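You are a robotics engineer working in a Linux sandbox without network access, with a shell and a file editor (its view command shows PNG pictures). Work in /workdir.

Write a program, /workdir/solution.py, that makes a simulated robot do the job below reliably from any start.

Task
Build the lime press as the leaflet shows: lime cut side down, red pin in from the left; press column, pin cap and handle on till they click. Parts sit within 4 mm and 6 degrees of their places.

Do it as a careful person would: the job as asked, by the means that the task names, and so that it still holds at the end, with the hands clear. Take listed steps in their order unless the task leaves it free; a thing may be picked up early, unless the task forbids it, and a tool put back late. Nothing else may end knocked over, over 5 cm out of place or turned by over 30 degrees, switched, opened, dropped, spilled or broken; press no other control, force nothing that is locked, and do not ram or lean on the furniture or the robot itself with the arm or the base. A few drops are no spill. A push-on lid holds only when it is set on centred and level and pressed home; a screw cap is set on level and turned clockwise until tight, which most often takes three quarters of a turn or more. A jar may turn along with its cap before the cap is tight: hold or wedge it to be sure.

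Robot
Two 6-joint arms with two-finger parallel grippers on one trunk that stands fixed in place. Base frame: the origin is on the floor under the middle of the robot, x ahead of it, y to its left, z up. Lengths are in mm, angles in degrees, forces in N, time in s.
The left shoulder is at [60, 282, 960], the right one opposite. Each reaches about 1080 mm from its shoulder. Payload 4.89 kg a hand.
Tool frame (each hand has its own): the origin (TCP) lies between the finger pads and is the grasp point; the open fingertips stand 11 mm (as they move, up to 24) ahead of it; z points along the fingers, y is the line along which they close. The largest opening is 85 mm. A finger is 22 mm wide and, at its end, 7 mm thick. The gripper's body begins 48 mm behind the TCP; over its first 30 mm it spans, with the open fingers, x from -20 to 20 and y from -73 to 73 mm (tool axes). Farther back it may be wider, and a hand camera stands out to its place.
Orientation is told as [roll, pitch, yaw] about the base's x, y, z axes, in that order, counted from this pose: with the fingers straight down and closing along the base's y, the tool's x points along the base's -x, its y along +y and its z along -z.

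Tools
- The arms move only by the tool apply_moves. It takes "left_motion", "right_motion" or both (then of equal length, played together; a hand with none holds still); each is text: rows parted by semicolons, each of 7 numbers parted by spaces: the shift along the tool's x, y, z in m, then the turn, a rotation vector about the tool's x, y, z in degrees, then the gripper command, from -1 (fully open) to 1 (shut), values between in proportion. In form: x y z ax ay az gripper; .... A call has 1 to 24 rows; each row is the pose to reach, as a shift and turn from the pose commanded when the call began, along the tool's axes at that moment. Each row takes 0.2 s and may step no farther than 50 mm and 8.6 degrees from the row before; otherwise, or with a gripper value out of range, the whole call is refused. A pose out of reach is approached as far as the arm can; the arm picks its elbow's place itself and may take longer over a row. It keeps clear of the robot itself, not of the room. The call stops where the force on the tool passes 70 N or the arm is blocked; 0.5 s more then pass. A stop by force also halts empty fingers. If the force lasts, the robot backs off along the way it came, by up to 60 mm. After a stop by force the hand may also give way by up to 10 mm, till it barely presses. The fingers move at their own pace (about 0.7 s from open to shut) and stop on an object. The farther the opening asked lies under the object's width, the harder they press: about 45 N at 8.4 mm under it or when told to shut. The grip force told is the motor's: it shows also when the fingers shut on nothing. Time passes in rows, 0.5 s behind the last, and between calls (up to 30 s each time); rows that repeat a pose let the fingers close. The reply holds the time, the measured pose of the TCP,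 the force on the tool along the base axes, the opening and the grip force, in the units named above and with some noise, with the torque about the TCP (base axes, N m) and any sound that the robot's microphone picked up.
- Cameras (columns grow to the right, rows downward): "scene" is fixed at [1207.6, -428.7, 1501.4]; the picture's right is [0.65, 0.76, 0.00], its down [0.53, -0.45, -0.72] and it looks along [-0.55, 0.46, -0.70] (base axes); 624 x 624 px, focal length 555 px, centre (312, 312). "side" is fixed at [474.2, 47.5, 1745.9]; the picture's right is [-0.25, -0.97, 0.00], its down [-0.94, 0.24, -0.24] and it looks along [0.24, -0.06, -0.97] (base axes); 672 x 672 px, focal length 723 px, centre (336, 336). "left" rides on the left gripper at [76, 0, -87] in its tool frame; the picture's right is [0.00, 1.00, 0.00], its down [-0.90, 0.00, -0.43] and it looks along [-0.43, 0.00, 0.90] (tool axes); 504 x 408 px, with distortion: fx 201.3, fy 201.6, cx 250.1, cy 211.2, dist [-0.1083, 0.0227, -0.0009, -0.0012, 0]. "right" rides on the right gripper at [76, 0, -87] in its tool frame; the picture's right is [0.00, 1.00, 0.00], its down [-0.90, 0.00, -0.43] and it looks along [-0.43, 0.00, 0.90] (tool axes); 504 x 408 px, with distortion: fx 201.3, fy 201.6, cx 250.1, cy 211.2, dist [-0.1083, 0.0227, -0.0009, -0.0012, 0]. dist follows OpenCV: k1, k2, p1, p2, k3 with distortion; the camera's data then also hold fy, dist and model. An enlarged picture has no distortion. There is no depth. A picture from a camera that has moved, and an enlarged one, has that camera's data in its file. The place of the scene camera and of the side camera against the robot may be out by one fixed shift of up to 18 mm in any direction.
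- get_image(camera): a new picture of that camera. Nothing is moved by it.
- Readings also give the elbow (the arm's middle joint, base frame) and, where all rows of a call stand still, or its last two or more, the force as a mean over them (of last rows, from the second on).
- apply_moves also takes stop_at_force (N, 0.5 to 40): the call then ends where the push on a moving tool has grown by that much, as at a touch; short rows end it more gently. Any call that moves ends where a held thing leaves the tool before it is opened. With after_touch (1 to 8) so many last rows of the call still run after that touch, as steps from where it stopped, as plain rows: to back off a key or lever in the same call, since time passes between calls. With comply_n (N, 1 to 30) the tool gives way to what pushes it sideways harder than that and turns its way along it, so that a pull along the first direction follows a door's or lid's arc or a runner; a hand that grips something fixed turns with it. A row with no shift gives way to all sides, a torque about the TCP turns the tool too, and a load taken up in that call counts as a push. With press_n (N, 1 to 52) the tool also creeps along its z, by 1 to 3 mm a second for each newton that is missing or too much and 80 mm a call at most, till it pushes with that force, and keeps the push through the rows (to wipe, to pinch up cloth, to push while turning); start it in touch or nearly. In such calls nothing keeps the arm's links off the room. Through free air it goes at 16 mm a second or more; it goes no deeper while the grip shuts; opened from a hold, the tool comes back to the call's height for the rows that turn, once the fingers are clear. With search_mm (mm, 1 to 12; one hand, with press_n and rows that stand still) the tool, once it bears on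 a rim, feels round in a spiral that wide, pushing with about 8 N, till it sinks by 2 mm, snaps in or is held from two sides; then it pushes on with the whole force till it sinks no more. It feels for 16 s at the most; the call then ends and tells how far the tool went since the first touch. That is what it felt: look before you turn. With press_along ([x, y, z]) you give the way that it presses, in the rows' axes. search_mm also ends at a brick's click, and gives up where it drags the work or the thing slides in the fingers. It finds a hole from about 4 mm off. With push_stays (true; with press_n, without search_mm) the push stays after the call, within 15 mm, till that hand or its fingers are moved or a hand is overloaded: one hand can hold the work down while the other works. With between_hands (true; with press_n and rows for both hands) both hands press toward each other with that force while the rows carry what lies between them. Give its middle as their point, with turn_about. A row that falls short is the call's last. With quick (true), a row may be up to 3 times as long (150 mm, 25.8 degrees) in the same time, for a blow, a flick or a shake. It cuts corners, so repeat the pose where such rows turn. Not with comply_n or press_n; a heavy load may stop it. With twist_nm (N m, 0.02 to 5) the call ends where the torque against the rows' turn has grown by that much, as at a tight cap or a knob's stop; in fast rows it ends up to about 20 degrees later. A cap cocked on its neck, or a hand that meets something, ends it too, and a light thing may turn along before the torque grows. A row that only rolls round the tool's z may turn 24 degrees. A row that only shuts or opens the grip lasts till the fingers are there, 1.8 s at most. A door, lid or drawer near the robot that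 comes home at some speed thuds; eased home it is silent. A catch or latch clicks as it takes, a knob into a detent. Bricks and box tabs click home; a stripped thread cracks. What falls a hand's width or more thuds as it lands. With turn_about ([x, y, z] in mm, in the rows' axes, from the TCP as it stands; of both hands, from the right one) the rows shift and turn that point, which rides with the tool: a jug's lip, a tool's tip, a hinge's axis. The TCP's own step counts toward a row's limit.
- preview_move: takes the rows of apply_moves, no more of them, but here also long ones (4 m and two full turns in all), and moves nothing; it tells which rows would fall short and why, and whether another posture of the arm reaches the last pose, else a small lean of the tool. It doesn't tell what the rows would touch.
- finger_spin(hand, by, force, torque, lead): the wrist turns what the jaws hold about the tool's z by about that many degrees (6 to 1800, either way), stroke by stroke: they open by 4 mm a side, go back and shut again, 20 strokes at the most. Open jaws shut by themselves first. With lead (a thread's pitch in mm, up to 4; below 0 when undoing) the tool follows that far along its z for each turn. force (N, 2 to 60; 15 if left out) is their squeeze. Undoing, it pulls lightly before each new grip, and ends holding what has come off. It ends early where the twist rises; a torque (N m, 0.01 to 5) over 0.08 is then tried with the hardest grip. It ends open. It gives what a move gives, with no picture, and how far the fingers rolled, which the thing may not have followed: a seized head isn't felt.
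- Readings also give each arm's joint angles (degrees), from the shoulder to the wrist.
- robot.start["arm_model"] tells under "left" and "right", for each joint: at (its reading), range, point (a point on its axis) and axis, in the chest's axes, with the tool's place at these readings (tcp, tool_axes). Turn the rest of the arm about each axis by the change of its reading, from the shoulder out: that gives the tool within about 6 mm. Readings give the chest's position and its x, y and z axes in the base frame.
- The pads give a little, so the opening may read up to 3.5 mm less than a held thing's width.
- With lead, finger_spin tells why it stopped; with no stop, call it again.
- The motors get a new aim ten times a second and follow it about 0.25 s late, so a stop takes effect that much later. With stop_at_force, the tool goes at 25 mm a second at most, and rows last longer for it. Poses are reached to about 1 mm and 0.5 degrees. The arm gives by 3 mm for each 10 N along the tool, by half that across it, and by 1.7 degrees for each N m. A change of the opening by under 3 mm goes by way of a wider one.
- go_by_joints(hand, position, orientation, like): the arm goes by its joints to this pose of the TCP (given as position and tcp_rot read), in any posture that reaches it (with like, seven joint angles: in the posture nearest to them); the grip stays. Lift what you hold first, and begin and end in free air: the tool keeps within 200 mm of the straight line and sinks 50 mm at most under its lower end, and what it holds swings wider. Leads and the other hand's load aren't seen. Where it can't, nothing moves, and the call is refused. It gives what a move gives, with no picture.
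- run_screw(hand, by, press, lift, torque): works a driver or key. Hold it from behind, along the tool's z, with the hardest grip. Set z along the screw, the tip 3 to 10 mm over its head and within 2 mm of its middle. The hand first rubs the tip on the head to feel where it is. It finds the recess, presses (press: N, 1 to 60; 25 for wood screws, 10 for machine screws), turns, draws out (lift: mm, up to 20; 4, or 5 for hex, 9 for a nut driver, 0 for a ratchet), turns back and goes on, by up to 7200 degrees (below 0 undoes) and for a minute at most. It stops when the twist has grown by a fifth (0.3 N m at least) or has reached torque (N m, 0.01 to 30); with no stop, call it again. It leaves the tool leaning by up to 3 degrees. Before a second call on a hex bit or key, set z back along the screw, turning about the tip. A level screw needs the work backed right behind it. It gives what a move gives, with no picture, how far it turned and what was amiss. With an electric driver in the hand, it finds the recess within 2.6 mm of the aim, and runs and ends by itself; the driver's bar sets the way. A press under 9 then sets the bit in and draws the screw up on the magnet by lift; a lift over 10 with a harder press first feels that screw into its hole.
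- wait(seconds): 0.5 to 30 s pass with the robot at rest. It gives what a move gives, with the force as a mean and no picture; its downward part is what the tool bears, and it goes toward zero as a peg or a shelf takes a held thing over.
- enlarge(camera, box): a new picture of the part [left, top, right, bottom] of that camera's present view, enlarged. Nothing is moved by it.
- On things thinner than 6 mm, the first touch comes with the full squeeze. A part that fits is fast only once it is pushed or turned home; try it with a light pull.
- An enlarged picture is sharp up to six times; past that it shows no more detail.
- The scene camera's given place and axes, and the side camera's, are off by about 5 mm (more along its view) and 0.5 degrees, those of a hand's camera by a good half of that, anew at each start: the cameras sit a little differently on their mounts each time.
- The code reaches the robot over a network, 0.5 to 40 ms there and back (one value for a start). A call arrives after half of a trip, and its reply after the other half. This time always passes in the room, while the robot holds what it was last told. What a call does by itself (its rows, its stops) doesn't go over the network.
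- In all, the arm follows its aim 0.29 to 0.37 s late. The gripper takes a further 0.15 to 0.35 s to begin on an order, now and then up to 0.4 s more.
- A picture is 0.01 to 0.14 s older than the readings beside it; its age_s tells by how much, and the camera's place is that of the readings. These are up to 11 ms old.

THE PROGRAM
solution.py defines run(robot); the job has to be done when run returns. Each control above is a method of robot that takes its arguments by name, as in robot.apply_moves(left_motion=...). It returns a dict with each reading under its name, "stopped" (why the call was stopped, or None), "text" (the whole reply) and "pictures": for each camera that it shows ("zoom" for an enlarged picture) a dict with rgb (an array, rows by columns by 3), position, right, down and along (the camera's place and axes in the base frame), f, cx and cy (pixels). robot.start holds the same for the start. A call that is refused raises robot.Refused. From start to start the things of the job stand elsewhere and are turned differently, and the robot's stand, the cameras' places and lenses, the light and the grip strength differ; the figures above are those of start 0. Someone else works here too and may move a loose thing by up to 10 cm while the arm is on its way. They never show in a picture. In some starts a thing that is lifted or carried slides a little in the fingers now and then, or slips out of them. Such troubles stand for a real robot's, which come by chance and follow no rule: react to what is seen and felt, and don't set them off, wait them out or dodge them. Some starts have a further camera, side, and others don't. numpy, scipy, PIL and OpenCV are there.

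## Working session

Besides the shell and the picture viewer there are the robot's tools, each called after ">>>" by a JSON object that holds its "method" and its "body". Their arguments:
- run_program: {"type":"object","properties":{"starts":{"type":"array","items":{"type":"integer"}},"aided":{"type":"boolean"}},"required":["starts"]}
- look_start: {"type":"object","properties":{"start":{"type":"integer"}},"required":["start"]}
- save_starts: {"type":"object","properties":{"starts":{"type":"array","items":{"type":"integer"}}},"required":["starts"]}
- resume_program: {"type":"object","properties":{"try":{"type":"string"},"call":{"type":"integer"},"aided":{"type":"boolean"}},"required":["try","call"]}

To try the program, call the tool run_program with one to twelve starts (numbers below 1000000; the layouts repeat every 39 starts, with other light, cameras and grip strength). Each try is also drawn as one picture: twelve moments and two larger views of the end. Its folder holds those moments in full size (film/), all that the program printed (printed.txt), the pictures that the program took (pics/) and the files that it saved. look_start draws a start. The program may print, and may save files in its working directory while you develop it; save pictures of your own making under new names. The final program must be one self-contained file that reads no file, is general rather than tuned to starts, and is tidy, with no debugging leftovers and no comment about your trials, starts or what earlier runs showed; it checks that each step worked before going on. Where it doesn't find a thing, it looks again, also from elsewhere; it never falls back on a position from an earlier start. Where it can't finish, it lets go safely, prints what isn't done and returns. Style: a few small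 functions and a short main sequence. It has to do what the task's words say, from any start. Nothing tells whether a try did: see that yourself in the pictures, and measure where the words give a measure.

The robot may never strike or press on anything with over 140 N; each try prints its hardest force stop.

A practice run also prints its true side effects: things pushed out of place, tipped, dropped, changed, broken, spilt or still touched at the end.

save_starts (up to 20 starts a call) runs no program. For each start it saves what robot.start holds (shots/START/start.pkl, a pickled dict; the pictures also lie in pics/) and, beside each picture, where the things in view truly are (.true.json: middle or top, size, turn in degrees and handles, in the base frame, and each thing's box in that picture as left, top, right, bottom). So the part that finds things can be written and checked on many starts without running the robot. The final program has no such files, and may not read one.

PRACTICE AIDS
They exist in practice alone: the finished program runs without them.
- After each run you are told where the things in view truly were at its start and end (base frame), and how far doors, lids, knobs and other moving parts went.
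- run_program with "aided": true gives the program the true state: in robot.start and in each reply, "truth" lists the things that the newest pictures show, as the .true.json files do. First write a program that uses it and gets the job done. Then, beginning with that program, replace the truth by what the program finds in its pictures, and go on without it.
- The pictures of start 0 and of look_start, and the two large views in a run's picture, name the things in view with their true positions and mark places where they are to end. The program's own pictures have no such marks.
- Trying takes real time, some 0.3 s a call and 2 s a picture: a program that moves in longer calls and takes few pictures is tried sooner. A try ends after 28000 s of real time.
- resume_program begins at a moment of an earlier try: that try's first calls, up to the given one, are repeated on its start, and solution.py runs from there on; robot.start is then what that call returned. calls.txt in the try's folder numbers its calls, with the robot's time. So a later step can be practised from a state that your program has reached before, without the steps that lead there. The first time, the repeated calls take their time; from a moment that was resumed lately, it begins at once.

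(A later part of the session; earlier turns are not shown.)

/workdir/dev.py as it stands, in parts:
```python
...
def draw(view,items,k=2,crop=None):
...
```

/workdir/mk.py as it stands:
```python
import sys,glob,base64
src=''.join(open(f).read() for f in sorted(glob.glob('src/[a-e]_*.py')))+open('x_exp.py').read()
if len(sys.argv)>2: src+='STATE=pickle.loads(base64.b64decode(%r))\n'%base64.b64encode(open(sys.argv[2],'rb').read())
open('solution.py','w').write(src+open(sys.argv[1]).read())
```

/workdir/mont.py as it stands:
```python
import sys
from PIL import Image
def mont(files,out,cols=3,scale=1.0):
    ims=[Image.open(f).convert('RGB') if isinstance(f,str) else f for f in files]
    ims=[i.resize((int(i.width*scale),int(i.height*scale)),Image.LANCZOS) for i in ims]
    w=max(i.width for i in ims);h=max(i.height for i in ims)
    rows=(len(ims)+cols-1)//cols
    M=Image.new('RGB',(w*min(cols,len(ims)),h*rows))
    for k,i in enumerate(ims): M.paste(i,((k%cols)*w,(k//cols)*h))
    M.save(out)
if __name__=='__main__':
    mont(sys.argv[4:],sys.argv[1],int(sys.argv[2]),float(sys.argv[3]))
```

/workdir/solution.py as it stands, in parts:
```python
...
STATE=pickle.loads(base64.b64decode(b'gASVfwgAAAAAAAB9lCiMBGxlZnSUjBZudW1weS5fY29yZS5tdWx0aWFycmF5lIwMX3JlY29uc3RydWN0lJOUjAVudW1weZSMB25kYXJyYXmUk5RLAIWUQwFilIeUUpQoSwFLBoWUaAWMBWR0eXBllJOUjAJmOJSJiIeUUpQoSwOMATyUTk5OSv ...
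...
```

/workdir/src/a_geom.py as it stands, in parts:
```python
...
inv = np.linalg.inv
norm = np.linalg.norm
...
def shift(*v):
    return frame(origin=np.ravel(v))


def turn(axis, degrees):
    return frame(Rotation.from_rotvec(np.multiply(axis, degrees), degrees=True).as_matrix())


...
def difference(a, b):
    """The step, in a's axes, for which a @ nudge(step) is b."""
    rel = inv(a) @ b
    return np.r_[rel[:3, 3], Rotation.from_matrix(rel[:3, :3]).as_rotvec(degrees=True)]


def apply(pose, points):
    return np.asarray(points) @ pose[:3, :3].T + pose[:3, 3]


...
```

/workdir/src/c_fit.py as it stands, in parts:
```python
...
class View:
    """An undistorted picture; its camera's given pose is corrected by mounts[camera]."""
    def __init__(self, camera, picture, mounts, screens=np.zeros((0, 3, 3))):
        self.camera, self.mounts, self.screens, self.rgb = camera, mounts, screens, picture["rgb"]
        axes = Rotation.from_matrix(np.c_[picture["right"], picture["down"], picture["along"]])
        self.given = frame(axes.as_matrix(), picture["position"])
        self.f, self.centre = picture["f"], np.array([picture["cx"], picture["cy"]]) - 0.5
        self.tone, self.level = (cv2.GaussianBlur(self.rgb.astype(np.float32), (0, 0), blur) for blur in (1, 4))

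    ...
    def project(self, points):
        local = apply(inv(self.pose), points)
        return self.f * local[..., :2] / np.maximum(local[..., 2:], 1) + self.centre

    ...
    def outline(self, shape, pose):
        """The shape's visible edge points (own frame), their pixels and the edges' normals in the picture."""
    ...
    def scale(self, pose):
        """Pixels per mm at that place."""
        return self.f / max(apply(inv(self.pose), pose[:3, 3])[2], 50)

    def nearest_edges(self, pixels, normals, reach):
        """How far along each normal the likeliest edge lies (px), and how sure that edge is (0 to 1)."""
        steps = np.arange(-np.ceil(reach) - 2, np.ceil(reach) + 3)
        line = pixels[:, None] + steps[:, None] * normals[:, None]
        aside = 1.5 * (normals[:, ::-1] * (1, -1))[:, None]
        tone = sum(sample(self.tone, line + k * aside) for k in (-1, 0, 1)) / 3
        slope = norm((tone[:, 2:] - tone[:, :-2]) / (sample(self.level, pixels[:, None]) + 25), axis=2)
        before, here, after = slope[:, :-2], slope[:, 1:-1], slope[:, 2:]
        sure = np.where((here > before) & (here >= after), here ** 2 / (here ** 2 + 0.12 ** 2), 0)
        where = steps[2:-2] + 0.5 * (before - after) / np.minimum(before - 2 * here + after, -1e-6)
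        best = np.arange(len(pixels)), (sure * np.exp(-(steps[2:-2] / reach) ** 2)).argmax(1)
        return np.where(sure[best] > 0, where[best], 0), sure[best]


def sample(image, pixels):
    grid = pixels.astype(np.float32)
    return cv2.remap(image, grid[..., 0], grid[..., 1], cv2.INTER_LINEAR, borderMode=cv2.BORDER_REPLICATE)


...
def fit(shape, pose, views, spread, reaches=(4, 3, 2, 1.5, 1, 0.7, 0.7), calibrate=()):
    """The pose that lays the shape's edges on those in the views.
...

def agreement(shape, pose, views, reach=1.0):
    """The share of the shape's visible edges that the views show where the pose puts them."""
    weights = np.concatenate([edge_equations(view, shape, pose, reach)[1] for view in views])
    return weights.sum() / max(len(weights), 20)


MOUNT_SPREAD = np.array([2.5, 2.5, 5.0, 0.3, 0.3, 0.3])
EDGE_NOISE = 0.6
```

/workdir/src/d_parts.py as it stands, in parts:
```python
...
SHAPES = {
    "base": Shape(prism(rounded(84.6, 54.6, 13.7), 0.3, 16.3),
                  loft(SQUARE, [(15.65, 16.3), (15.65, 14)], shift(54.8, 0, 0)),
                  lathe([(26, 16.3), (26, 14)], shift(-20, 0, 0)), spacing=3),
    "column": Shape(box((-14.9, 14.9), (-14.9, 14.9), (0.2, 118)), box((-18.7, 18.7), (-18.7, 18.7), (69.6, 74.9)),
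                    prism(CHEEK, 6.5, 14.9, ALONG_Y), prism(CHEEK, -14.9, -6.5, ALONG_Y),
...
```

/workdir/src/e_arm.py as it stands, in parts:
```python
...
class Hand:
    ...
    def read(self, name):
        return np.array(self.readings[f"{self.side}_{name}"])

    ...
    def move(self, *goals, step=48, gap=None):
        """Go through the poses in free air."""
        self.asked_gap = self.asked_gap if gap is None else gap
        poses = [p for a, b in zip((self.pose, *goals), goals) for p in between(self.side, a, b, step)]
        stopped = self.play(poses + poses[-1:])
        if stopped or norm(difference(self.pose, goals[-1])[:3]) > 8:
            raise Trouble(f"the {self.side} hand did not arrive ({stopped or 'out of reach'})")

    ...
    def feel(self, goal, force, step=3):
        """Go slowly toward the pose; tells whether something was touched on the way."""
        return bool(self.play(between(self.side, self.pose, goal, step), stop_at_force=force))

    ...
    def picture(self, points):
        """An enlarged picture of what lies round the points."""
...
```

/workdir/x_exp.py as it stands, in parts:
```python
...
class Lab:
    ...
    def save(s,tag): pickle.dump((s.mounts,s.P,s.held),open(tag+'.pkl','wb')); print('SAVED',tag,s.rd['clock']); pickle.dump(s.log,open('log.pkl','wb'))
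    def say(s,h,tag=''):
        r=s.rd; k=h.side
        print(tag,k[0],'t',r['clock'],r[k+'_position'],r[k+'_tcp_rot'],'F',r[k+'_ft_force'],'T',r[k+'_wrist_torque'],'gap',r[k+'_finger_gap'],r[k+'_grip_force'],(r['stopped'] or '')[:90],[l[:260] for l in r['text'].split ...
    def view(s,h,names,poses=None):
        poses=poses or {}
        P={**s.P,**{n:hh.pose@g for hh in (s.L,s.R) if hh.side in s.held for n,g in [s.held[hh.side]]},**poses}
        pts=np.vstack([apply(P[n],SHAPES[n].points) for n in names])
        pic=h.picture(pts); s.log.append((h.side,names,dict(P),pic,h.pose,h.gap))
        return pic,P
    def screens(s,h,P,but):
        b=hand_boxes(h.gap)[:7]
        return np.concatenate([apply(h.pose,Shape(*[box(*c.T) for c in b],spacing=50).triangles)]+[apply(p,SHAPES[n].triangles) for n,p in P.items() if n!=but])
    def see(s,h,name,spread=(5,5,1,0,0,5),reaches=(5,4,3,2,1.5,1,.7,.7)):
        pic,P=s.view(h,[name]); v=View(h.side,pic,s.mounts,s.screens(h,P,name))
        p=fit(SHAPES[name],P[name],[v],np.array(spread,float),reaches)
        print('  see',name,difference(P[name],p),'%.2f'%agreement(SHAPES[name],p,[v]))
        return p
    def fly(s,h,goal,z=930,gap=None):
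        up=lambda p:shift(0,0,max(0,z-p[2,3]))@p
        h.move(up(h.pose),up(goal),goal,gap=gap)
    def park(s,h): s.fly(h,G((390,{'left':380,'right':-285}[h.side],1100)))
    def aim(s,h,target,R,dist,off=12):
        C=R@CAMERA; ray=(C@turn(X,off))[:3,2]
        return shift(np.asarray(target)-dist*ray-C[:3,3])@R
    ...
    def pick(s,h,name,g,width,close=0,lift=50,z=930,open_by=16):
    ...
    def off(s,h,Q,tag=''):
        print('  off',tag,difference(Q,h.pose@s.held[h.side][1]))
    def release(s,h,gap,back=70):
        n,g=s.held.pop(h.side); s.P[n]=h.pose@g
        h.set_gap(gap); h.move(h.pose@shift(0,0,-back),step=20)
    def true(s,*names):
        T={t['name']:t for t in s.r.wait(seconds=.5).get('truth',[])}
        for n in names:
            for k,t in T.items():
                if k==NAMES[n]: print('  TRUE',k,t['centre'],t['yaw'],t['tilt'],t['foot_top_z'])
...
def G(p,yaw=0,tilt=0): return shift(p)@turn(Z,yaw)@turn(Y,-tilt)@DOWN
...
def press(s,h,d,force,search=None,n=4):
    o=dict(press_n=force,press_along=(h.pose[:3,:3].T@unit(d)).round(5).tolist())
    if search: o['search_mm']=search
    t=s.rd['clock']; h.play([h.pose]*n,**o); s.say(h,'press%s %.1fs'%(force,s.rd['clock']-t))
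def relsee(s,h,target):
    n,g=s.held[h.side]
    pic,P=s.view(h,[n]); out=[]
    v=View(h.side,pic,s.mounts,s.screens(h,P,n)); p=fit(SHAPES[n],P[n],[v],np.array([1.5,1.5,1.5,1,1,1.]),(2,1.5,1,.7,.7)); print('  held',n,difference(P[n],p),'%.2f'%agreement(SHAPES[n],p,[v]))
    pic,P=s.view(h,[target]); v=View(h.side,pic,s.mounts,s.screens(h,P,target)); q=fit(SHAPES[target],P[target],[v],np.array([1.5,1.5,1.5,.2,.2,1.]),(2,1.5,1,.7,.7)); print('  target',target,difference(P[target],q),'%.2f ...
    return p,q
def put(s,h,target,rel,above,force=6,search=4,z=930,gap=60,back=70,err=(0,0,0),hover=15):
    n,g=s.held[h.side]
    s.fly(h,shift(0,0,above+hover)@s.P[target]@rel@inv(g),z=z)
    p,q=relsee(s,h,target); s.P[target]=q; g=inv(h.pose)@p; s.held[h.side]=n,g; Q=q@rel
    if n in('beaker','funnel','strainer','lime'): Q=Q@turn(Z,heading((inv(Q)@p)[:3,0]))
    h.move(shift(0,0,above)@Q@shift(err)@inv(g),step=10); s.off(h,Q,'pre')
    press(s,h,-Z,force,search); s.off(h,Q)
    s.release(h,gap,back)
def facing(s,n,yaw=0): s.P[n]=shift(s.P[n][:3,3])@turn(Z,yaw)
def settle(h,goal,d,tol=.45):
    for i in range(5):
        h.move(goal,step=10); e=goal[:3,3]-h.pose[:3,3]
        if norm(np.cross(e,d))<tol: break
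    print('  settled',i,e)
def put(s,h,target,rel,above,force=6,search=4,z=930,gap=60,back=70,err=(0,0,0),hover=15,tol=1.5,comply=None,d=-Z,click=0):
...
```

View /workdir/v/m.png

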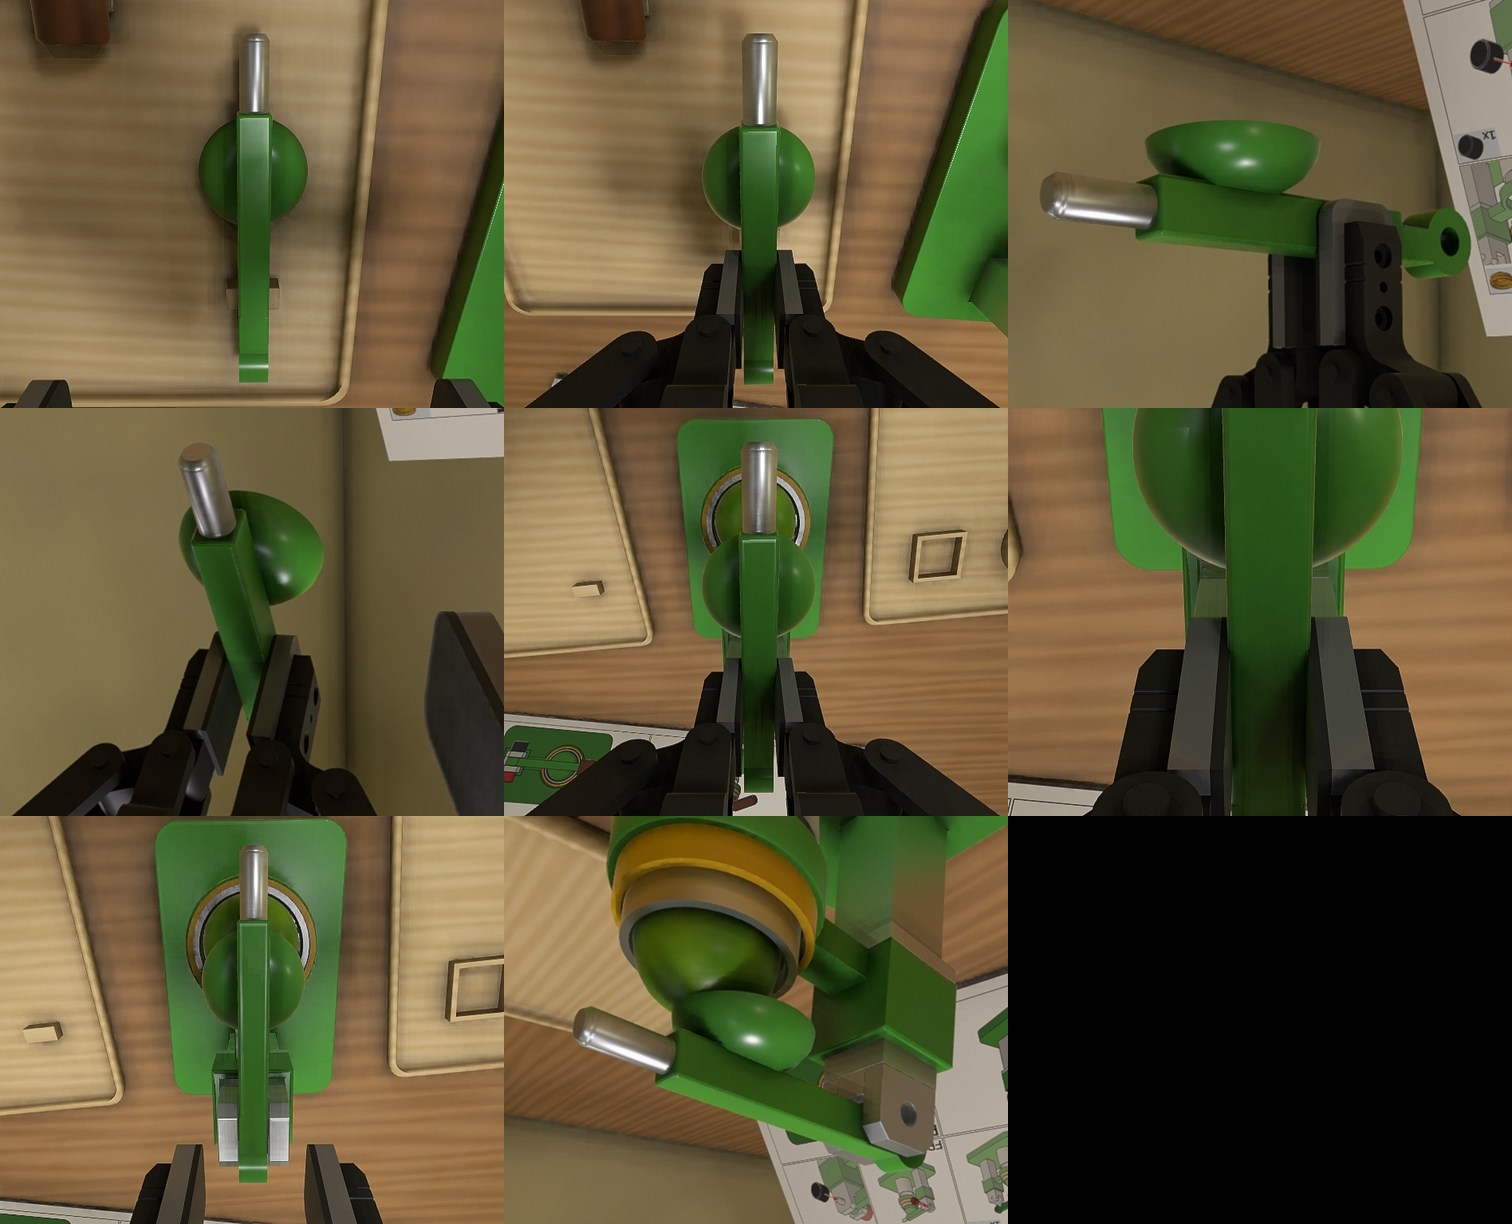

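View /workdir/runs/021_start38/film.png

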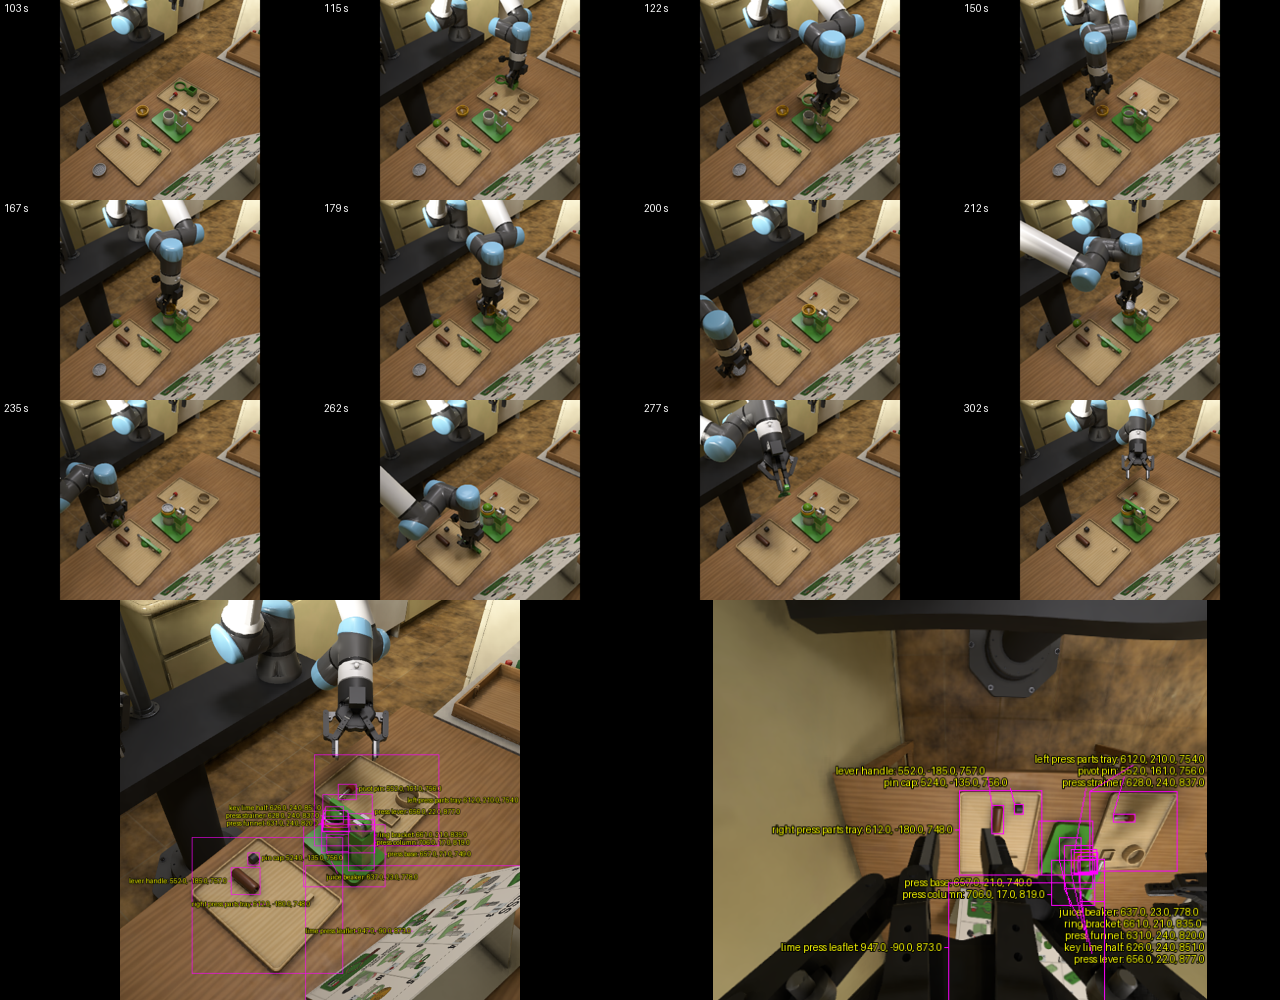

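```bash
cd /workdir && cat > e3.py <<'E'
def run(robot):
    s=Lab(robot,STATE); L,R=s.L,s.R
    s.mounts={'left':np.array([0.97,0.55,2.77,-0.02,0.13,0.34]),'right':np.array([-1.42,-1.57,-0.5,-0.21,0.03,0.1])}
    s.park(R); facing(s,'column',7)
    s.pick(L,'column',G((0,0,112)),30)
    h=L; Q=s.P['base']@shift(55,0,6); g=s.held['left'][1]
    s.fly(h,shift(0,0,30)@Q@inv(g)); settle(h,shift(0,0,15)@Q@inv(g),-Z)
    h.feel(shift(0,0,3)@Q@inv(g),5); s.say(h,'feel'); s.off(h,Q)
    for f in (4,4,8,12,16,20,26,35): press(s,h,-Z,f,None,5); s.off(h,Q)
    h.feel(shift(0,0,4)@h.pose,4,1); s.say(h,'pull'); s.off(h,Q); press(s,h,-Z,4,None,6)
    s.release(h,50); s.P['column']=Q; s.park(L); s.save('column')
    facing(s,'beaker'); s.pick(R,'beaker',G((0,0,46),-60,12),49)
    put(s,R,'base',shift(-20,0,12),9,4,gap=62,back=110); s.park(R)
    s.pick(L,'bracket',G((0,0,35),0),39)
    put(s,L,'column',shift(0,0,75.5),72,z=970,gap=52,back=90,comply=2)
    s.P['bracket']=s.see(L,'bracket',(2,2,2,1,1,2))
    facing(s,'funnel'); s.pick(L,'funnel',G((0,0,23+18),0),59,open_by=14)
    put(s,L,'bracket',shift(-75,0,-10.3),16,force=4,gap=70,back=70,hover=20,tol=2.5)
    s.P['funnel']=s.see(L,'funnel',(2,2,2,1,1,0)); s.park(L)
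    facing(s,'strainer'); s.pick(R,'strainer',G((0,0,8.5+20.6),0),51,open_by=14)
    put(s,R,'funnel',shift(0,0,25),10,force=4,gap=62,back=70)
    s.P['strainer']=s.see(R,'strainer',(2,2,2,1,1,0))
    facing(s,'lime'); s.pick(R,'lime',G((0,0,6+22.2),0),42,close=37,open_by=14)
    put(s,R,'strainer',shift(0,0,10.4),8,force=3,gap=54,back=70)
    s.P['lime']=s.see(R,'lime',(2,2,2,0,0,0)); s.save('lime')
    s.pick(R,'lever',G((-42,0,-5+24)),12,open_by=16)
    h=R;n='lever';d=-Z; g=s.held['right'][1]
    s.fly(h,s.P['column']@shift(30,-70,180)@inv(g),z=960)
    p,q=relsee(s,h,'column'); s.P['column']=q; g=inv(h.pose)@p; s.held[h.side]=n,g; Q=q@shift(0,0,133)
    h.move(shift(0,0,45)@Q@inv(g)); settle(h,shift(0,0,24)@Q@inv(g),d); s.off(h,Q,'pre'); s.save('prelever')
    h.feel(shift(0,0,-30)@h.pose,3); s.say(h,'feel'); s.off(h,Q)
    press(s,h,d,4,None,8); s.off(h,Q); s.true('lever','lime')
    s.see(R,'lever',(1,1,2,1,5,1))
    s.release(h,28,60)
    s.P['lever']=s.see(R,'lever',(3,2,3,2,5,2)); print(difference(s.P['column'],s.P['lever'])); s.true('lever','lime','column'); s.park(R)
    g=s.aim(L,apply(Q,(-30,0,0)),G((0,0,0),-65,65),200); s.fly(L,g,z=1000); s.view(L,['lever','funnel']); L.picture(apply(Q,[(-15,15,-15),(15,15,15)]))
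    s.save('lever')
E
python3 mk.py e3.py runs/015_start38/calib.pkl
```

```text
(no output)
```

>>> {"method": "run_program", "body": {"starts": [38], "aided": true}}

```text
start 38: the program crashed; ended at 116 s after 53 calls; force stops 0; side effects: lp cup is still touched; picture: runs/022_start38/film.png
truly, at the start (base frame, mm): press base middle [657.0, 21.0, 749.0], turned -95.0 degrees; juice beaker middle [668.0, -355.0, 766.0], turned -107.0 degrees; ring bracket middle [564.0, 250.0, 762.0], turned -90.0 degrees; press funnel middle [507.0, -16.0, 756.0], turned 114.0 degrees; press strainer middle [582.0, -332.0, 748.0], turned -105.0 degrees; key lime half middle [461.0, -136.0, 751.0], turned 76.0 degrees; press lever middle [651.0, -125.0, 759.0], turned -90.0 degrees; pivot pin middle [552.0, 161.0, 756.0], turned 90.0 degrees; press column middle [708.0, 338.0, 812.0], turned -83.0 degrees; pin cap middle [524.0, -135.0, 756.0], turned 92.0 degrees; lever handle middle [552.0, -185.0, 757.0], turned -90.0 degrees; left press parts tray middle [612.0, 210.0, 754.0], turned -90.0 degrees; right press parts tray middle [612.0, -180.0, 748.0], turned -90.0 degrees
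truly, at the end (base frame, mm): press base middle [657.0, 21.0, 749.0], turned -95.0 degrees; juice beaker middle [636.0, 23.0, 780.0], turned -114.0 degrees; ring bracket middle [564.0, 250.0, 762.0], turned -90.0 degrees; press funnel middle [507.0, -16.0, 756.0], turned 114.0 degrees; press strainer middle [582.0, -332.0, 748.0], turned -105.0 degrees; key lime half middle [461.0, -136.0, 751.0], turned 76.0 degrees; press lever middle [651.0, -125.0, 759.0], turned -90.0 degrees; pivot pin middle [552.0, 161.0, 756.0], turned 90.0 degrees; press column middle [712.0, 16.0, 818.0], turned -95.0 degrees; pin cap middle [524.0, -135.0, 756.0], turned 92.0 degrees; lever handle middle [552.0, -185.0, 757.0], turned -90.0 degrees; left press parts tray middle [612.0, 210.0, 754.0], turned -90.0 degrees; right press parts tray middle [612.0, -180.0, 748.0], turned -90.0 degrees; lime press leaflet middle [947.0, -90.0, 873.0], turned -103.0 degrees
-0.3   0.46]
press4 1.9s l t 42.0 [711.9, 15.7, 857.9] [0.2, -0.1, -5.2] F [-1.0, 1.2, 0.8] T [-0.15, -0.06, 0.0] gap 30.3 28.4  []
SAVED column 48.6
  see beaker [-0.47  0.05 -0.21 -0.   -0.    0.04] 0.52
at r t 59.5 [668.1, -354.0, 785.4] [-0.1, -12.3, -59.9] F [0.4, 0.1, 0.5] T [-0.03, -0.02, -0.02] gap 64.8 0.1  []
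  held vs plan [ 0.15 -0.26  0.39  0.31  0.07 -0.04]
shut r t 61.6 [667.9, -353.9, 785.7] [-0.2, -12.3, -59.9] F [0.3, 0.4, 0.3] T [0.04, 0.04, -0.02] gap 49.0 28.3  []
lift r t 63.1 [667.2, -353.4, 837.0] [-0.2, -12.3, -59.9] F [0.6, -0.2, -0.9] T [0.0, 0.0, -0.01] gap 49.0 28.5  []
  see beaker [ 0.36 -1.   -0.7   0.04 -0.26 -0.95] 0.67
  held beaker [-1.62  2.05  0.82  0.76  0.9  -0.18] 0.30
  target base [-0.51 -0.34  0.61 -0.17  0.31  0.28] 0.40
  settled 4 [ 0.45 -0.59  0.56]
  off pre [-0.61  0.39  8.44 -0.16  0.07 -0.01]
feel r t 74.3 [637.4, 22.7, 802.0] [-0.2, -13.5, -65.5] F [0.1, -0.1, 0.2] T [0.0, 0.02, 0.0] gap 49.0 28.3 stopped in row 3 (right hand): the force on the tool changed by as much as was asked; the  []
  off  [-0.68  0.3   5.04 -0.16  0.07 -0.01]
press4 17.3s r t 91.6 [636.8, 22.0, 802.0] [0.8, -13.1, -65.2] F [2.1, -1.6, 3.3] T [-0.15, -0.04, -0.02] gap 49.0 28.6  ['the right tool went since the first touch: [-1.0, -0.7, 0.2]']
  off  [-0.72  0.19  5.04  0.68 -0.57  0.53]
press4 16.9s r t 108.5 [636.6, 19.8, 802.5] [2.2, -11.6, -69.4] F [1.2, 0.3, 4.3] T [-0.06, -0.01, 0.02] gap 49.0 27.8  ['the right tool went since the first touch: [-0.1, -1.9, 0.7]']
  off  [-0.18 -0.47  5.61  2.65 -1.07 -3.37]
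press4 7.3s r t 115.8 [635.0, 20.7, 802.7] [3.5, -11.8, -69.0] F [0.7, 0.1, 0.5] T [-0.01, -0.03, 0.0] gap 49.0 28.6 stopped in row 4 (right hand): it sank and bears again, or is held from two sides; the com ['the right tool went since the first touch: [-1.4, 0.5, 0.4]']
  off  [-0.94  0.58  5.84  3.08 -2.28 -2.69]
SAVED stuck 115.8
Traceback (most recent call last):
  File "solution.py", line 544, in run
    put(s,R,'base',shift(-20,0,12),9,4,gap=62,back=110); s.park(R)
    ~~~^^^^^^^^^^^^^^^^^^^^^^^^^^^^^^^^^^^^^^^^^^^^^^^^
  File "solution.py", line 529, in put
    if left()>tol+2: s.save('stuck'); raise Trouble('stuck')
                                      ^^^^^^^^^^^^^^^^^^^^^^
<run_path>.Trouble: stuck
```

```bash
cd /workdir && grep -v '^at\|^shut\|vs plan\|^lift' runs/022_start38/printed.txt | sed 's/stopped in row.*; the[^[]*/STOP /' | cut -c1-220 | head -60; python3 mont.py v/m.png 3 1 $(ls runs/022_start38/pics/*zoom.png | tail -6)
```

```text
  see column [ 0.57  0.01  0.29 -0.    0.   -0.1 ] 0.51
  see column [-0.47 -0.18 -0.12  0.02  0.25  0.19] 0.50
  settled 2 [-0.27  0.23 -0.18]
feel l t 25.6 [712.5, 15.6, 867.6] [0.3, 0.0, -5.2] F [0.6, 0.3, -2.6] T [-0.07, 0.01, -0.02] gap 30.3 28.3 STOP []
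  off  [ 0.77  0.   10.58  0.1  -0.2   0.36]
press4 1.7s l t 27.3 [712.2, 15.7, 860.0] [0.3, 0.0, -5.2] F [0.2, 0.3, -3.0] T [0.01, -0.01, 0.0] gap 30.3 28.6  []
  off  [ 0.46  0.07  2.98  0.1  -0.2   0.36]
press4 1.7s l t 29.0 [712.2, 15.8, 858.9] [0.2, -0.1, -5.2] F [-0.1, -0.2, 3.3] T [-0.06, -0.05, -0.02] gap 30.3 28.3  []
  off  [ 0.65 -0.02  1.88  0.   -0.3   0.36]
press8 1.7s l t 30.7 [711.8, 15.7, 857.9] [0.2, 0.0, -5.2] F [-1.1, 0.5, 5.8] T [-0.08, 0.04, -0.01] gap 30.3 28.1  ['heard: snap']
  off  [ 0.07 -0.16  0.88  0.   -0.2   0.36]
press12 1.7s l t 32.4 [711.8, 15.7, 857.9] [0.2, 0.0, -5.2] F [-0.6, 2.2, 9.2] T [-0.11, 0.08, 0.02] gap 30.3 28.1  []
  off  [ 0.07 -0.16  0.88  0.   -0.2   0.36]
press16 1.7s l t 34.1 [711.9, 15.7, 857.9] [0.2, 0.0, -5.2] F [-2.6, 1.8, 12.8] T [-0.07, 0.07, 0.03] gap 30.3 28.5  []
  off  [ 0.17 -0.15  0.88  0.   -0.2   0.36]
press20 1.7s l t 35.8 [711.9, 15.7, 857.9] [0.2, 0.0, -5.2] F [-4.8, 3.5, 17.9] T [-0.23, 0.21, 0.06] gap 30.3 28.0  []
  off  [ 0.17 -0.15  0.88  0.   -0.2   0.36]
press26 1.7s l t 37.5 [711.9, 15.7, 857.9] [0.2, 0.0, -5.2] F [-5.1, 3.6, 23.8] T [-0.03, 0.21, 0.01] gap 30.3 28.2  []
  off  [ 0.17 -0.15  0.88  0.   -0.2   0.36]
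press35 1.6s l t 39.1 [711.9, 15.7, 857.9] [0.2, -0.1, -5.2] F [-7.4, 3.1, 32.8] T [0.05, 0.39, 0.0] gap 30.3 29.0  []
  off  [ 0.36 -0.15  0.88  0.   -0.3   0.36]
pull l t 40.1 [711.9, 15.7, 857.9] [0.2, -0.1, -5.1] F [-0.8, 0.6, 3.5] T [-0.15, -0.03, 0.02] gap 30.3 28.6 STOP []
  off  [ 0.36 -0.15  0.88  0.   -0.3   0.46]
press4 1.9s l t 42.0 [711.9, 15.7, 857.9] [0.2, -0.1, -5.2] F [-1.0, 1.2, 0.8] T [-0.15, -0.06, 0.0] gap 30.3 28.4  []
SAVED column 48.6
  see beaker [-0.47  0.05 -0.21 -0.   -0.    0.04] 0.52
  see beaker [ 0.36 -1.   -0.7   0.04 -0.26 -0.95] 0.67
  held beaker [-1.62  2.05  0.82  0.76  0.9  -0.18] 0.30
  target base [-0.51 -0.34  0.61 -0.17  0.31  0.28] 0.40
  settled 4 [ 0.45 -0.59  0.56]
  off pre [-0.61  0.39  8.44 -0.16  0.07 -0.01]
feel r t 74.3 [637.4, 22.7, 802.0] [-0.2, -13.5, -65.5] F [0.1, -0.1, 0.2] T [0.0, 0.02, 0.0] gap 49.0 28.3 STOP []
  off  [-0.68  0.3   5.04 -0.16  0.07 -0.01]
press4 17.3s r t 91.6 [636.8, 22.0, 802.0] [0.8, -13.1, -65.2] F [2.1, -1.6, 3.3] T [-0.15, -0.04, -0.02] gap 49.0 28.6  ['the right tool went since the first touch: [-1.0, -0.7, 0.2]']
  off  [-0.72  0.19  5.04  0.68 -0.57  0.53]
press4 16.9s r t 108.5 [636.6, 19.8, 802.5] [2.2, -11.6, -69.4] F [1.2, 0.3, 4.3] T [-0.06, -0.01, 0.02] gap 49.0 27.8  ['the right tool went since the first touch: [-0.1, -1.9, 0.7]']
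  off  [-0.18 -0.47  5.61  2.65 -1.07 -3.37]
press4 7.3s r t 115.8 [635.0, 20.7, 802.7] [3.5, -11.8, -69.0] F [0.7, 0.1, 0.5] T [-0.01, -0.03, 0.0] gap 49.0 28.6 STOP ['the right tool went since the first touch: [-1.4, 0.5, 0.4]']
  off  [-0.94  0.58  5.84  3.08 -2.28 -2.69]
SAVED stuck 115.8
Traceback (most recent call last):
  File "solution.py", line 544, in run
    put(s,R,'base',shift(-20,0,12),9,4,gap=62,back=110); s.park(R)
    ~~~^^^^^^^^^^^^^^^^^^^^^^^^^^^^^^^^^^^^^^^^^^^^^^^^
  File "solution.py", line 529, in put
    if left()>tol+2: s.save('stuck'); raise Trouble('stuck')
                                      ^^^^^^^^^^^^^^^^^^^^^^
<run_path>.Trouble: stuck
```

View /workdir/v/m.png

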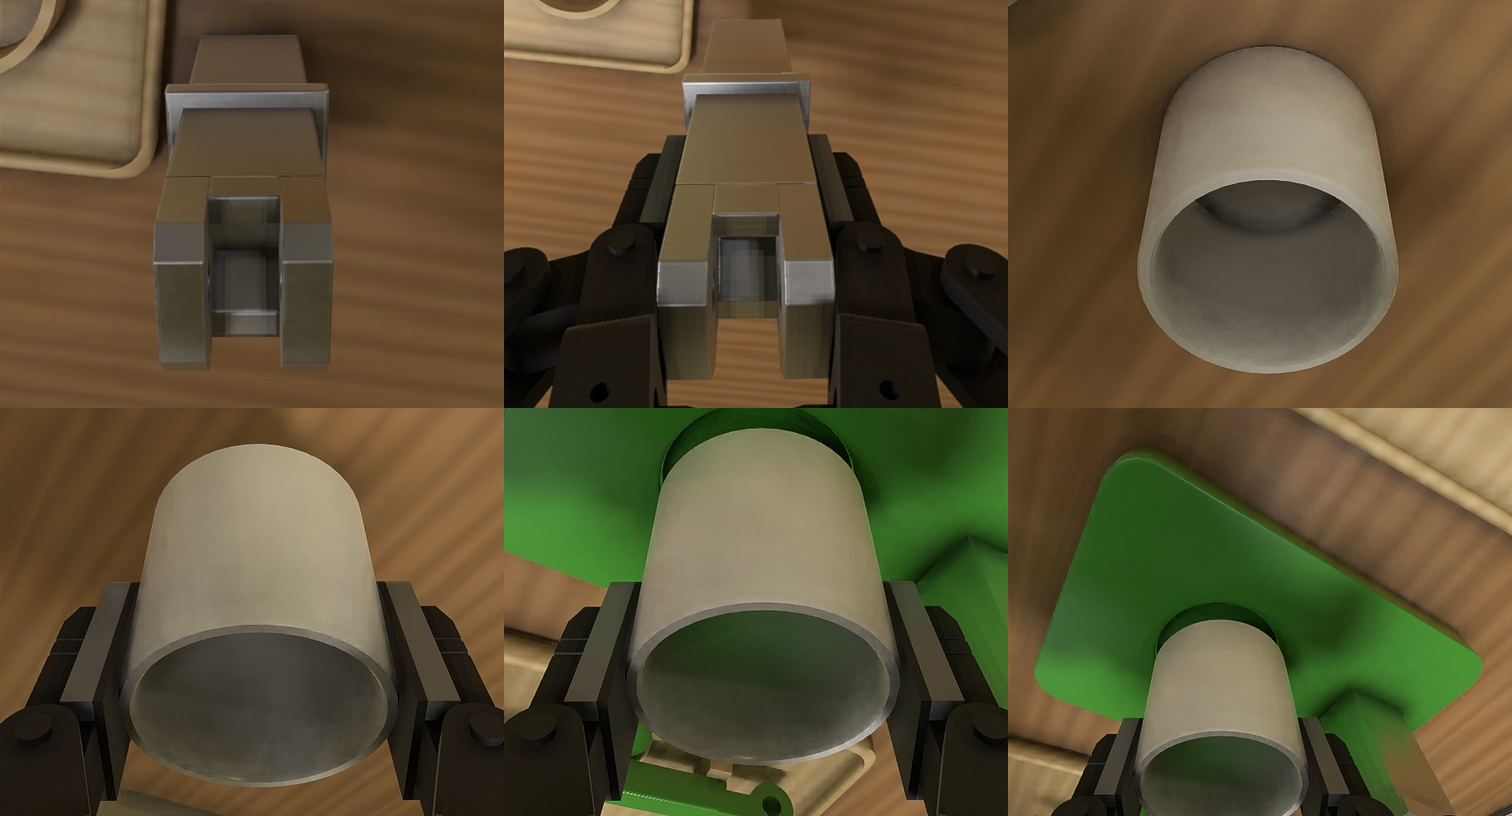

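```bash
cd /workdir && python3 - <<'E'
s=open('src/c_fit.py').read()
s=s.replace('''    def nearest_edges(self''','''    def edge_field(self, blur):
        """Thin edges as vectors of twice their direction, smeared over so many pixels."""
        if blur not in self.fields:
            dx, dy = (cv2.Sobel(self.tone, -1, *d) / (4 * self.level + 100) for d in ((1, 0), (0, 1)))
            double = np.dstack([(dx * dx - dy * dy).sum(2), (2 * dx * dy).sum(2)])
            power = norm(double, axis=2)
            half = np.arctan2(double[..., 1], double[..., 0]) / 2
            grid, across = np.dstack(np.indices(power.shape)[::-1]), np.dstack([np.cos(half), np.sin(half)])
            crest = (power >= sample(power, grid + across)) & (power >= sample(power, grid - across))
            thin = double * (crest / (power + EDGE_CONTRAST ** 2))[..., None]
            self.fields[blur] = cv2.GaussianBlur(thin, (0, 0), blur) * blur * 2.5
        return self.fields[blur]

    def nearest_edges(self''')
s=s.replace('here ** 2 + 0.12 ** 2','here ** 2 + EDGE_CONTRAST ** 2').replace('EDGE_NOISE = 0.6','EDGE_NOISE = 0.6\nEDGE_CONTRAST = 0.12')
s=s.replace('''        self.tone, self.level =''','''        self.fields = {}
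        self.tone, self.level =''')
s=s.replace('''def agreement(''','''def edge_scores(shape, pose, views, shifts, grain):
    """For each shift (n x 3, base frame) of the pose, roughly how well the views show the shape's edges there."""
    total, count = np.zeros(len(shifts)), 20
    for view in views:
        points, _, normals = view.outline(shape, pose)
        if len(points):
            some = slice(None, None, len(points) // 200 + 1)
            points, (nx, ny) = apply(pose, points[some]), normals[some].T
            field = view.edge_field(max(1, round(0.7 * grain * view.scale(pose))))
            found = sample(field, view.project(points + shifts[:, None]))
            total += np.minimum(found[..., 0] * (nx * nx - ny * ny) + found[..., 1] * 2 * nx * ny, 1).sum(1)
            count += len(points)
    return total / count


def search(shape, guesses, views, shifts, grain, spread):
    """The best fit near any of the guessed poses under any of the shifts, which lie grain mm apart."""
    scores = np.array([edge_scores(shape, guess, views, shifts, grain) for guess in guesses])
    likeliest = np.argsort(-scores.max(1))[:3]
    fits = [fit(shape, shift(shifts[scores[i].argmax()]) @ guesses[i], views, spread) for i in likeliest]
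    return max(fits, key=lambda pose: agreement(shape, pose, views))


def lattice(u, v, reach, grain):
    """Shifts that cover a disc in the plane of u and v."""
    steps = np.arange(-(reach // grain), reach // grain + 1) * grain
    return np.array([a * u + b * v for a in steps for b in steps if np.hypot(a, b) <= reach])


def agreement(''')
open('src/c_fit.py','w').write(s)
s=open('x_exp.py').read()
s+='''
def inhand(s,h,v,n,g):
    T=h.pose; pivot=T@shift(0,0,10)
    guesses=[pivot@turn(Y,a)@inv(pivot)@T@g for a in (-15,-10,-5,0,5,10,15)]
    p=search(SHAPES[n],guesses,[v],lattice(T[:3,0],T[:3,2],16,2),2,np.array([2,2,2,2,2,2.]))
    print('  held',n,'tool-frame change',difference(pivot,p@inv(T@g)@pivot),'%.2f'%agreement(SHAPES[n],p,[v])); return p
def relsee(s,h,target):
    n,g=s.held[h.side]
    pic,P=s.view(h,[n]); p=inhand(s,h,View(h.side,pic,s.mounts,s.screens(h,P,n)),n,g); s.held[h.side]=n,inv(h.pose)@p
    pic,P=s.view(h,[target]); v=View(h.side,pic,s.mounts,s.screens(h,P,target)); q=fit(SHAPES[target],P[target],[v],np.array([1.5,1.5,1.5,.2,.2,1.]),(2,1.5,1,.7,.7)); print('  target',target,difference(P[target],q),'%.2f'%agreement(SHAPES[target],q,[v]))
    return p,q
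'''
open('x_exp.py','w').write(s)
E
cat > t3.py <<'E'
from dev import *
import time
exec(open('x_exp.py').read())
mounts,P,held=pickle.load(open('runs/022_start38/stuck.pkl','rb'))
log=pickle.load(open('runs/022_start38/log.pkl','rb'))
class H: pass
out=[]
for i in (1,3,4):
    side,names,P,pc,pose,gap=log[i]; h=H(); h.pose=pose; h.gap=gap; n=names[0]
    v=View(side,pc,mounts,Lab.screens(None,h,P,n)); t=time.time()
    p=inhand(None,h,v,n,inv(pose)@P[n]); print(time.time()-t,p[:3,3]-P[n][:3,3]); out.append(draw(v,[(SHAPES[n],p)],k=1))
mont(out,'v/m.png',3)
E
python3 t3.py
```

```text
  held column tool-frame change [ 0.01 -0.21  0.16 -0.02  0.26 -0.19] 0.50
2.2444851398468018 [-0.45 -0.22 -0.16]
  held beaker tool-frame change [-0.83 -0.39  0.9  -0.04 -0.1   1.01] 0.67
0.7538726329803467 [ 0.36 -1.03 -0.71]
  held beaker tool-frame change [ 2.07 -0.37  4.13  0.31  0.52  1.35] 0.67
0.8379666805267334 [-0.91  1.23 -4.45]
```

View /workdir/v/m.png

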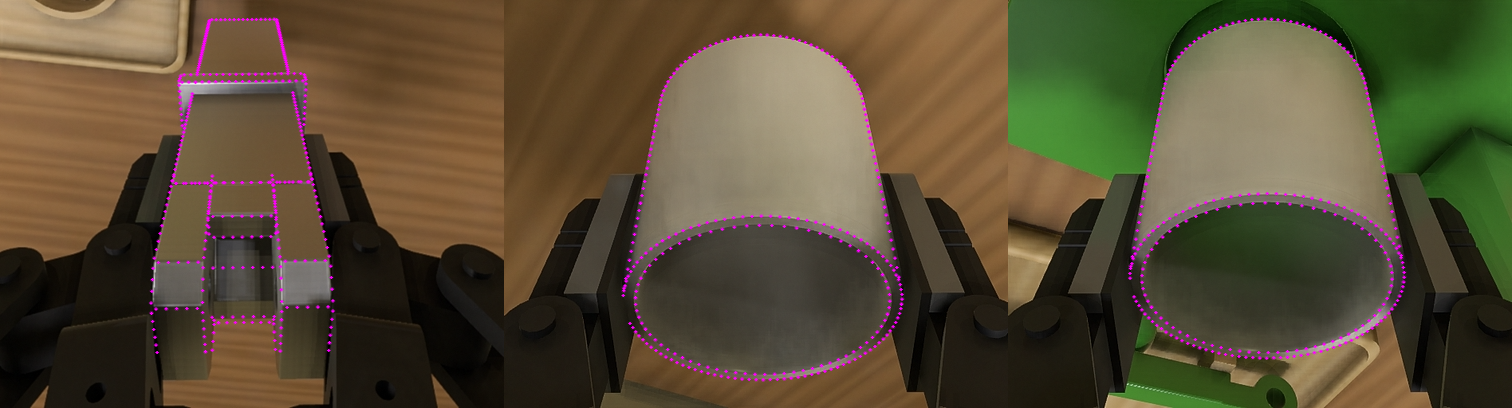

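```bash
cd /workdir && cat > e3.py <<'E'
def first(s):
    L,R=s.L,s.R
    s.mounts={'left':np.array([0.97,0.55,2.77,-0.02,0.13,0.34]),'right':np.array([-1.42,-1.57,-0.5,-0.21,0.03,0.1])}
    s.park(R); facing(s,'column',7)
    s.pick(L,'column',G((0,0,112),-90),30)
    put(s,L,'base',shift(55,0,6.5),14,force=15,gap=None)
    h=L; press(s,h,-Z,20,None,5); Q=s.P['base']@shift(55,0,6); s.off(h,Q)
    p0=h.pose; h.move(shift(0,0,25)@p0,step=5); s.say(h,'liftbase'); s.true('base','column')
    c=shift(s.P['base'][:3,3]); h.move(shift(0,0,25)@c@turn(Z,40)@inv(c)@p0); s.true('base','column'); h.move(shift(0,0,25)@p0)
    h.feel(shift(0,0,-3)@p0,15); s.say(h,'down'); press(s,h,-Z,4,None,5)
    s.release(h,50); s.P['column']=Q; s.P['base']=s.see(L,'base',(3,3,.5,0,0,2)); s.P['column']=s.P['base']@shift(55,0,6); s.true('base','column'); s.park(L); s.save('column')
    facing(s,'beaker'); s.pick(R,'beaker',G((0,0,46),-60,12),49)
    put(s,R,'base',shift(-20,0,12),9,4,gap=62,back=110); s.park(R)
    s.pick(L,'bracket',G((0,0,35),0),39)
    put(s,L,'column',shift(0,0,75.5),72,z=970,gap=52,back=90,comply=2)
    s.P['bracket']=s.see(L,'bracket',(2,2,2,1,1,2))
    facing(s,'funnel'); s.pick(L,'funnel',G((0,0,23+18),0),59,open_by=14)
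    put(s,L,'bracket',shift(-75,0,-10.3),16,force=4,gap=70,back=70,hover=20,tol=3)
    s.P['funnel']=s.see(L,'funnel',(2,2,2,1,1,0)); s.park(L)
    facing(s,'strainer'); s.pick(R,'strainer',G((0,0,8.5+20.6),0),51,open_by=14)
    put(s,R,'funnel',shift(0,0,25),10,force=4,gap=62,back=70,tol=2.5)
    s.P['strainer']=s.see(R,'strainer',(2,2,2,1,1,0))
    facing(s,'lime'); s.pick(R,'lime',G((0,0,6+22.2),0),42,close=37,open_by=14)
    put(s,R,'strainer',shift(0,0,10.4),8,force=3,gap=54,back=70,tol=2.5)
    s.P['lime']=s.see(R,'lime',(2,2,2,0,0,0)); s.save('lime')
def lever(s):
    L,R=s.L,s.R
    s.pick(R,'lever',G((-42,0,-5+24)),12,open_by=16)
    h=R;n='lever';d=-Z; g=s.held['right'][1]
    s.fly(h,s.P['column']@shift(30,-70,180)@inv(g),z=960)
    p,q=relsee(s,h,'column'); s.P['column']=q; g=inv(h.pose)@p; s.held[h.side]=n,g; Q=q@shift(0,0,133)
    h.move(shift(0,0,45)@Q@inv(g)); settle(h,shift(0,0,24)@Q@inv(g),d); s.off(h,Q,'pre'); s.save('prelever')
    h.feel(shift(0,0,-30)@h.pose,3); s.say(h,'feel'); s.off(h,Q)
    press(s,h,d,4,None,8); s.off(h,Q); s.true('lever','lime')
    s.see(R,'lever',(1,1,2,1,5,1))
    s.release(h,28,60)
    s.P['lever']=s.see(R,'lever',(3,2,3,2,5,2)); print(difference(s.P['column'],s.P['lever'])); s.true('lever','lime','column'); s.park(R)
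    g=s.aim(L,apply(Q,(-30,0,0)),G((0,0,0),-65,65),200); s.fly(L,g,z=1000); s.view(L,['lever','funnel']); L.picture(apply(Q,[(-15,15,-15),(15,15,15)]))
    s.save('lever')
E
cat e3.py > e5.py; cat >> e5.py <<'E'
def run(robot):
    s=Lab(robot,STATE); first(s); lever(s)
E
python3 mk.py e5.py runs/015_start38/calib.pkl
```

```text
(no output)
```

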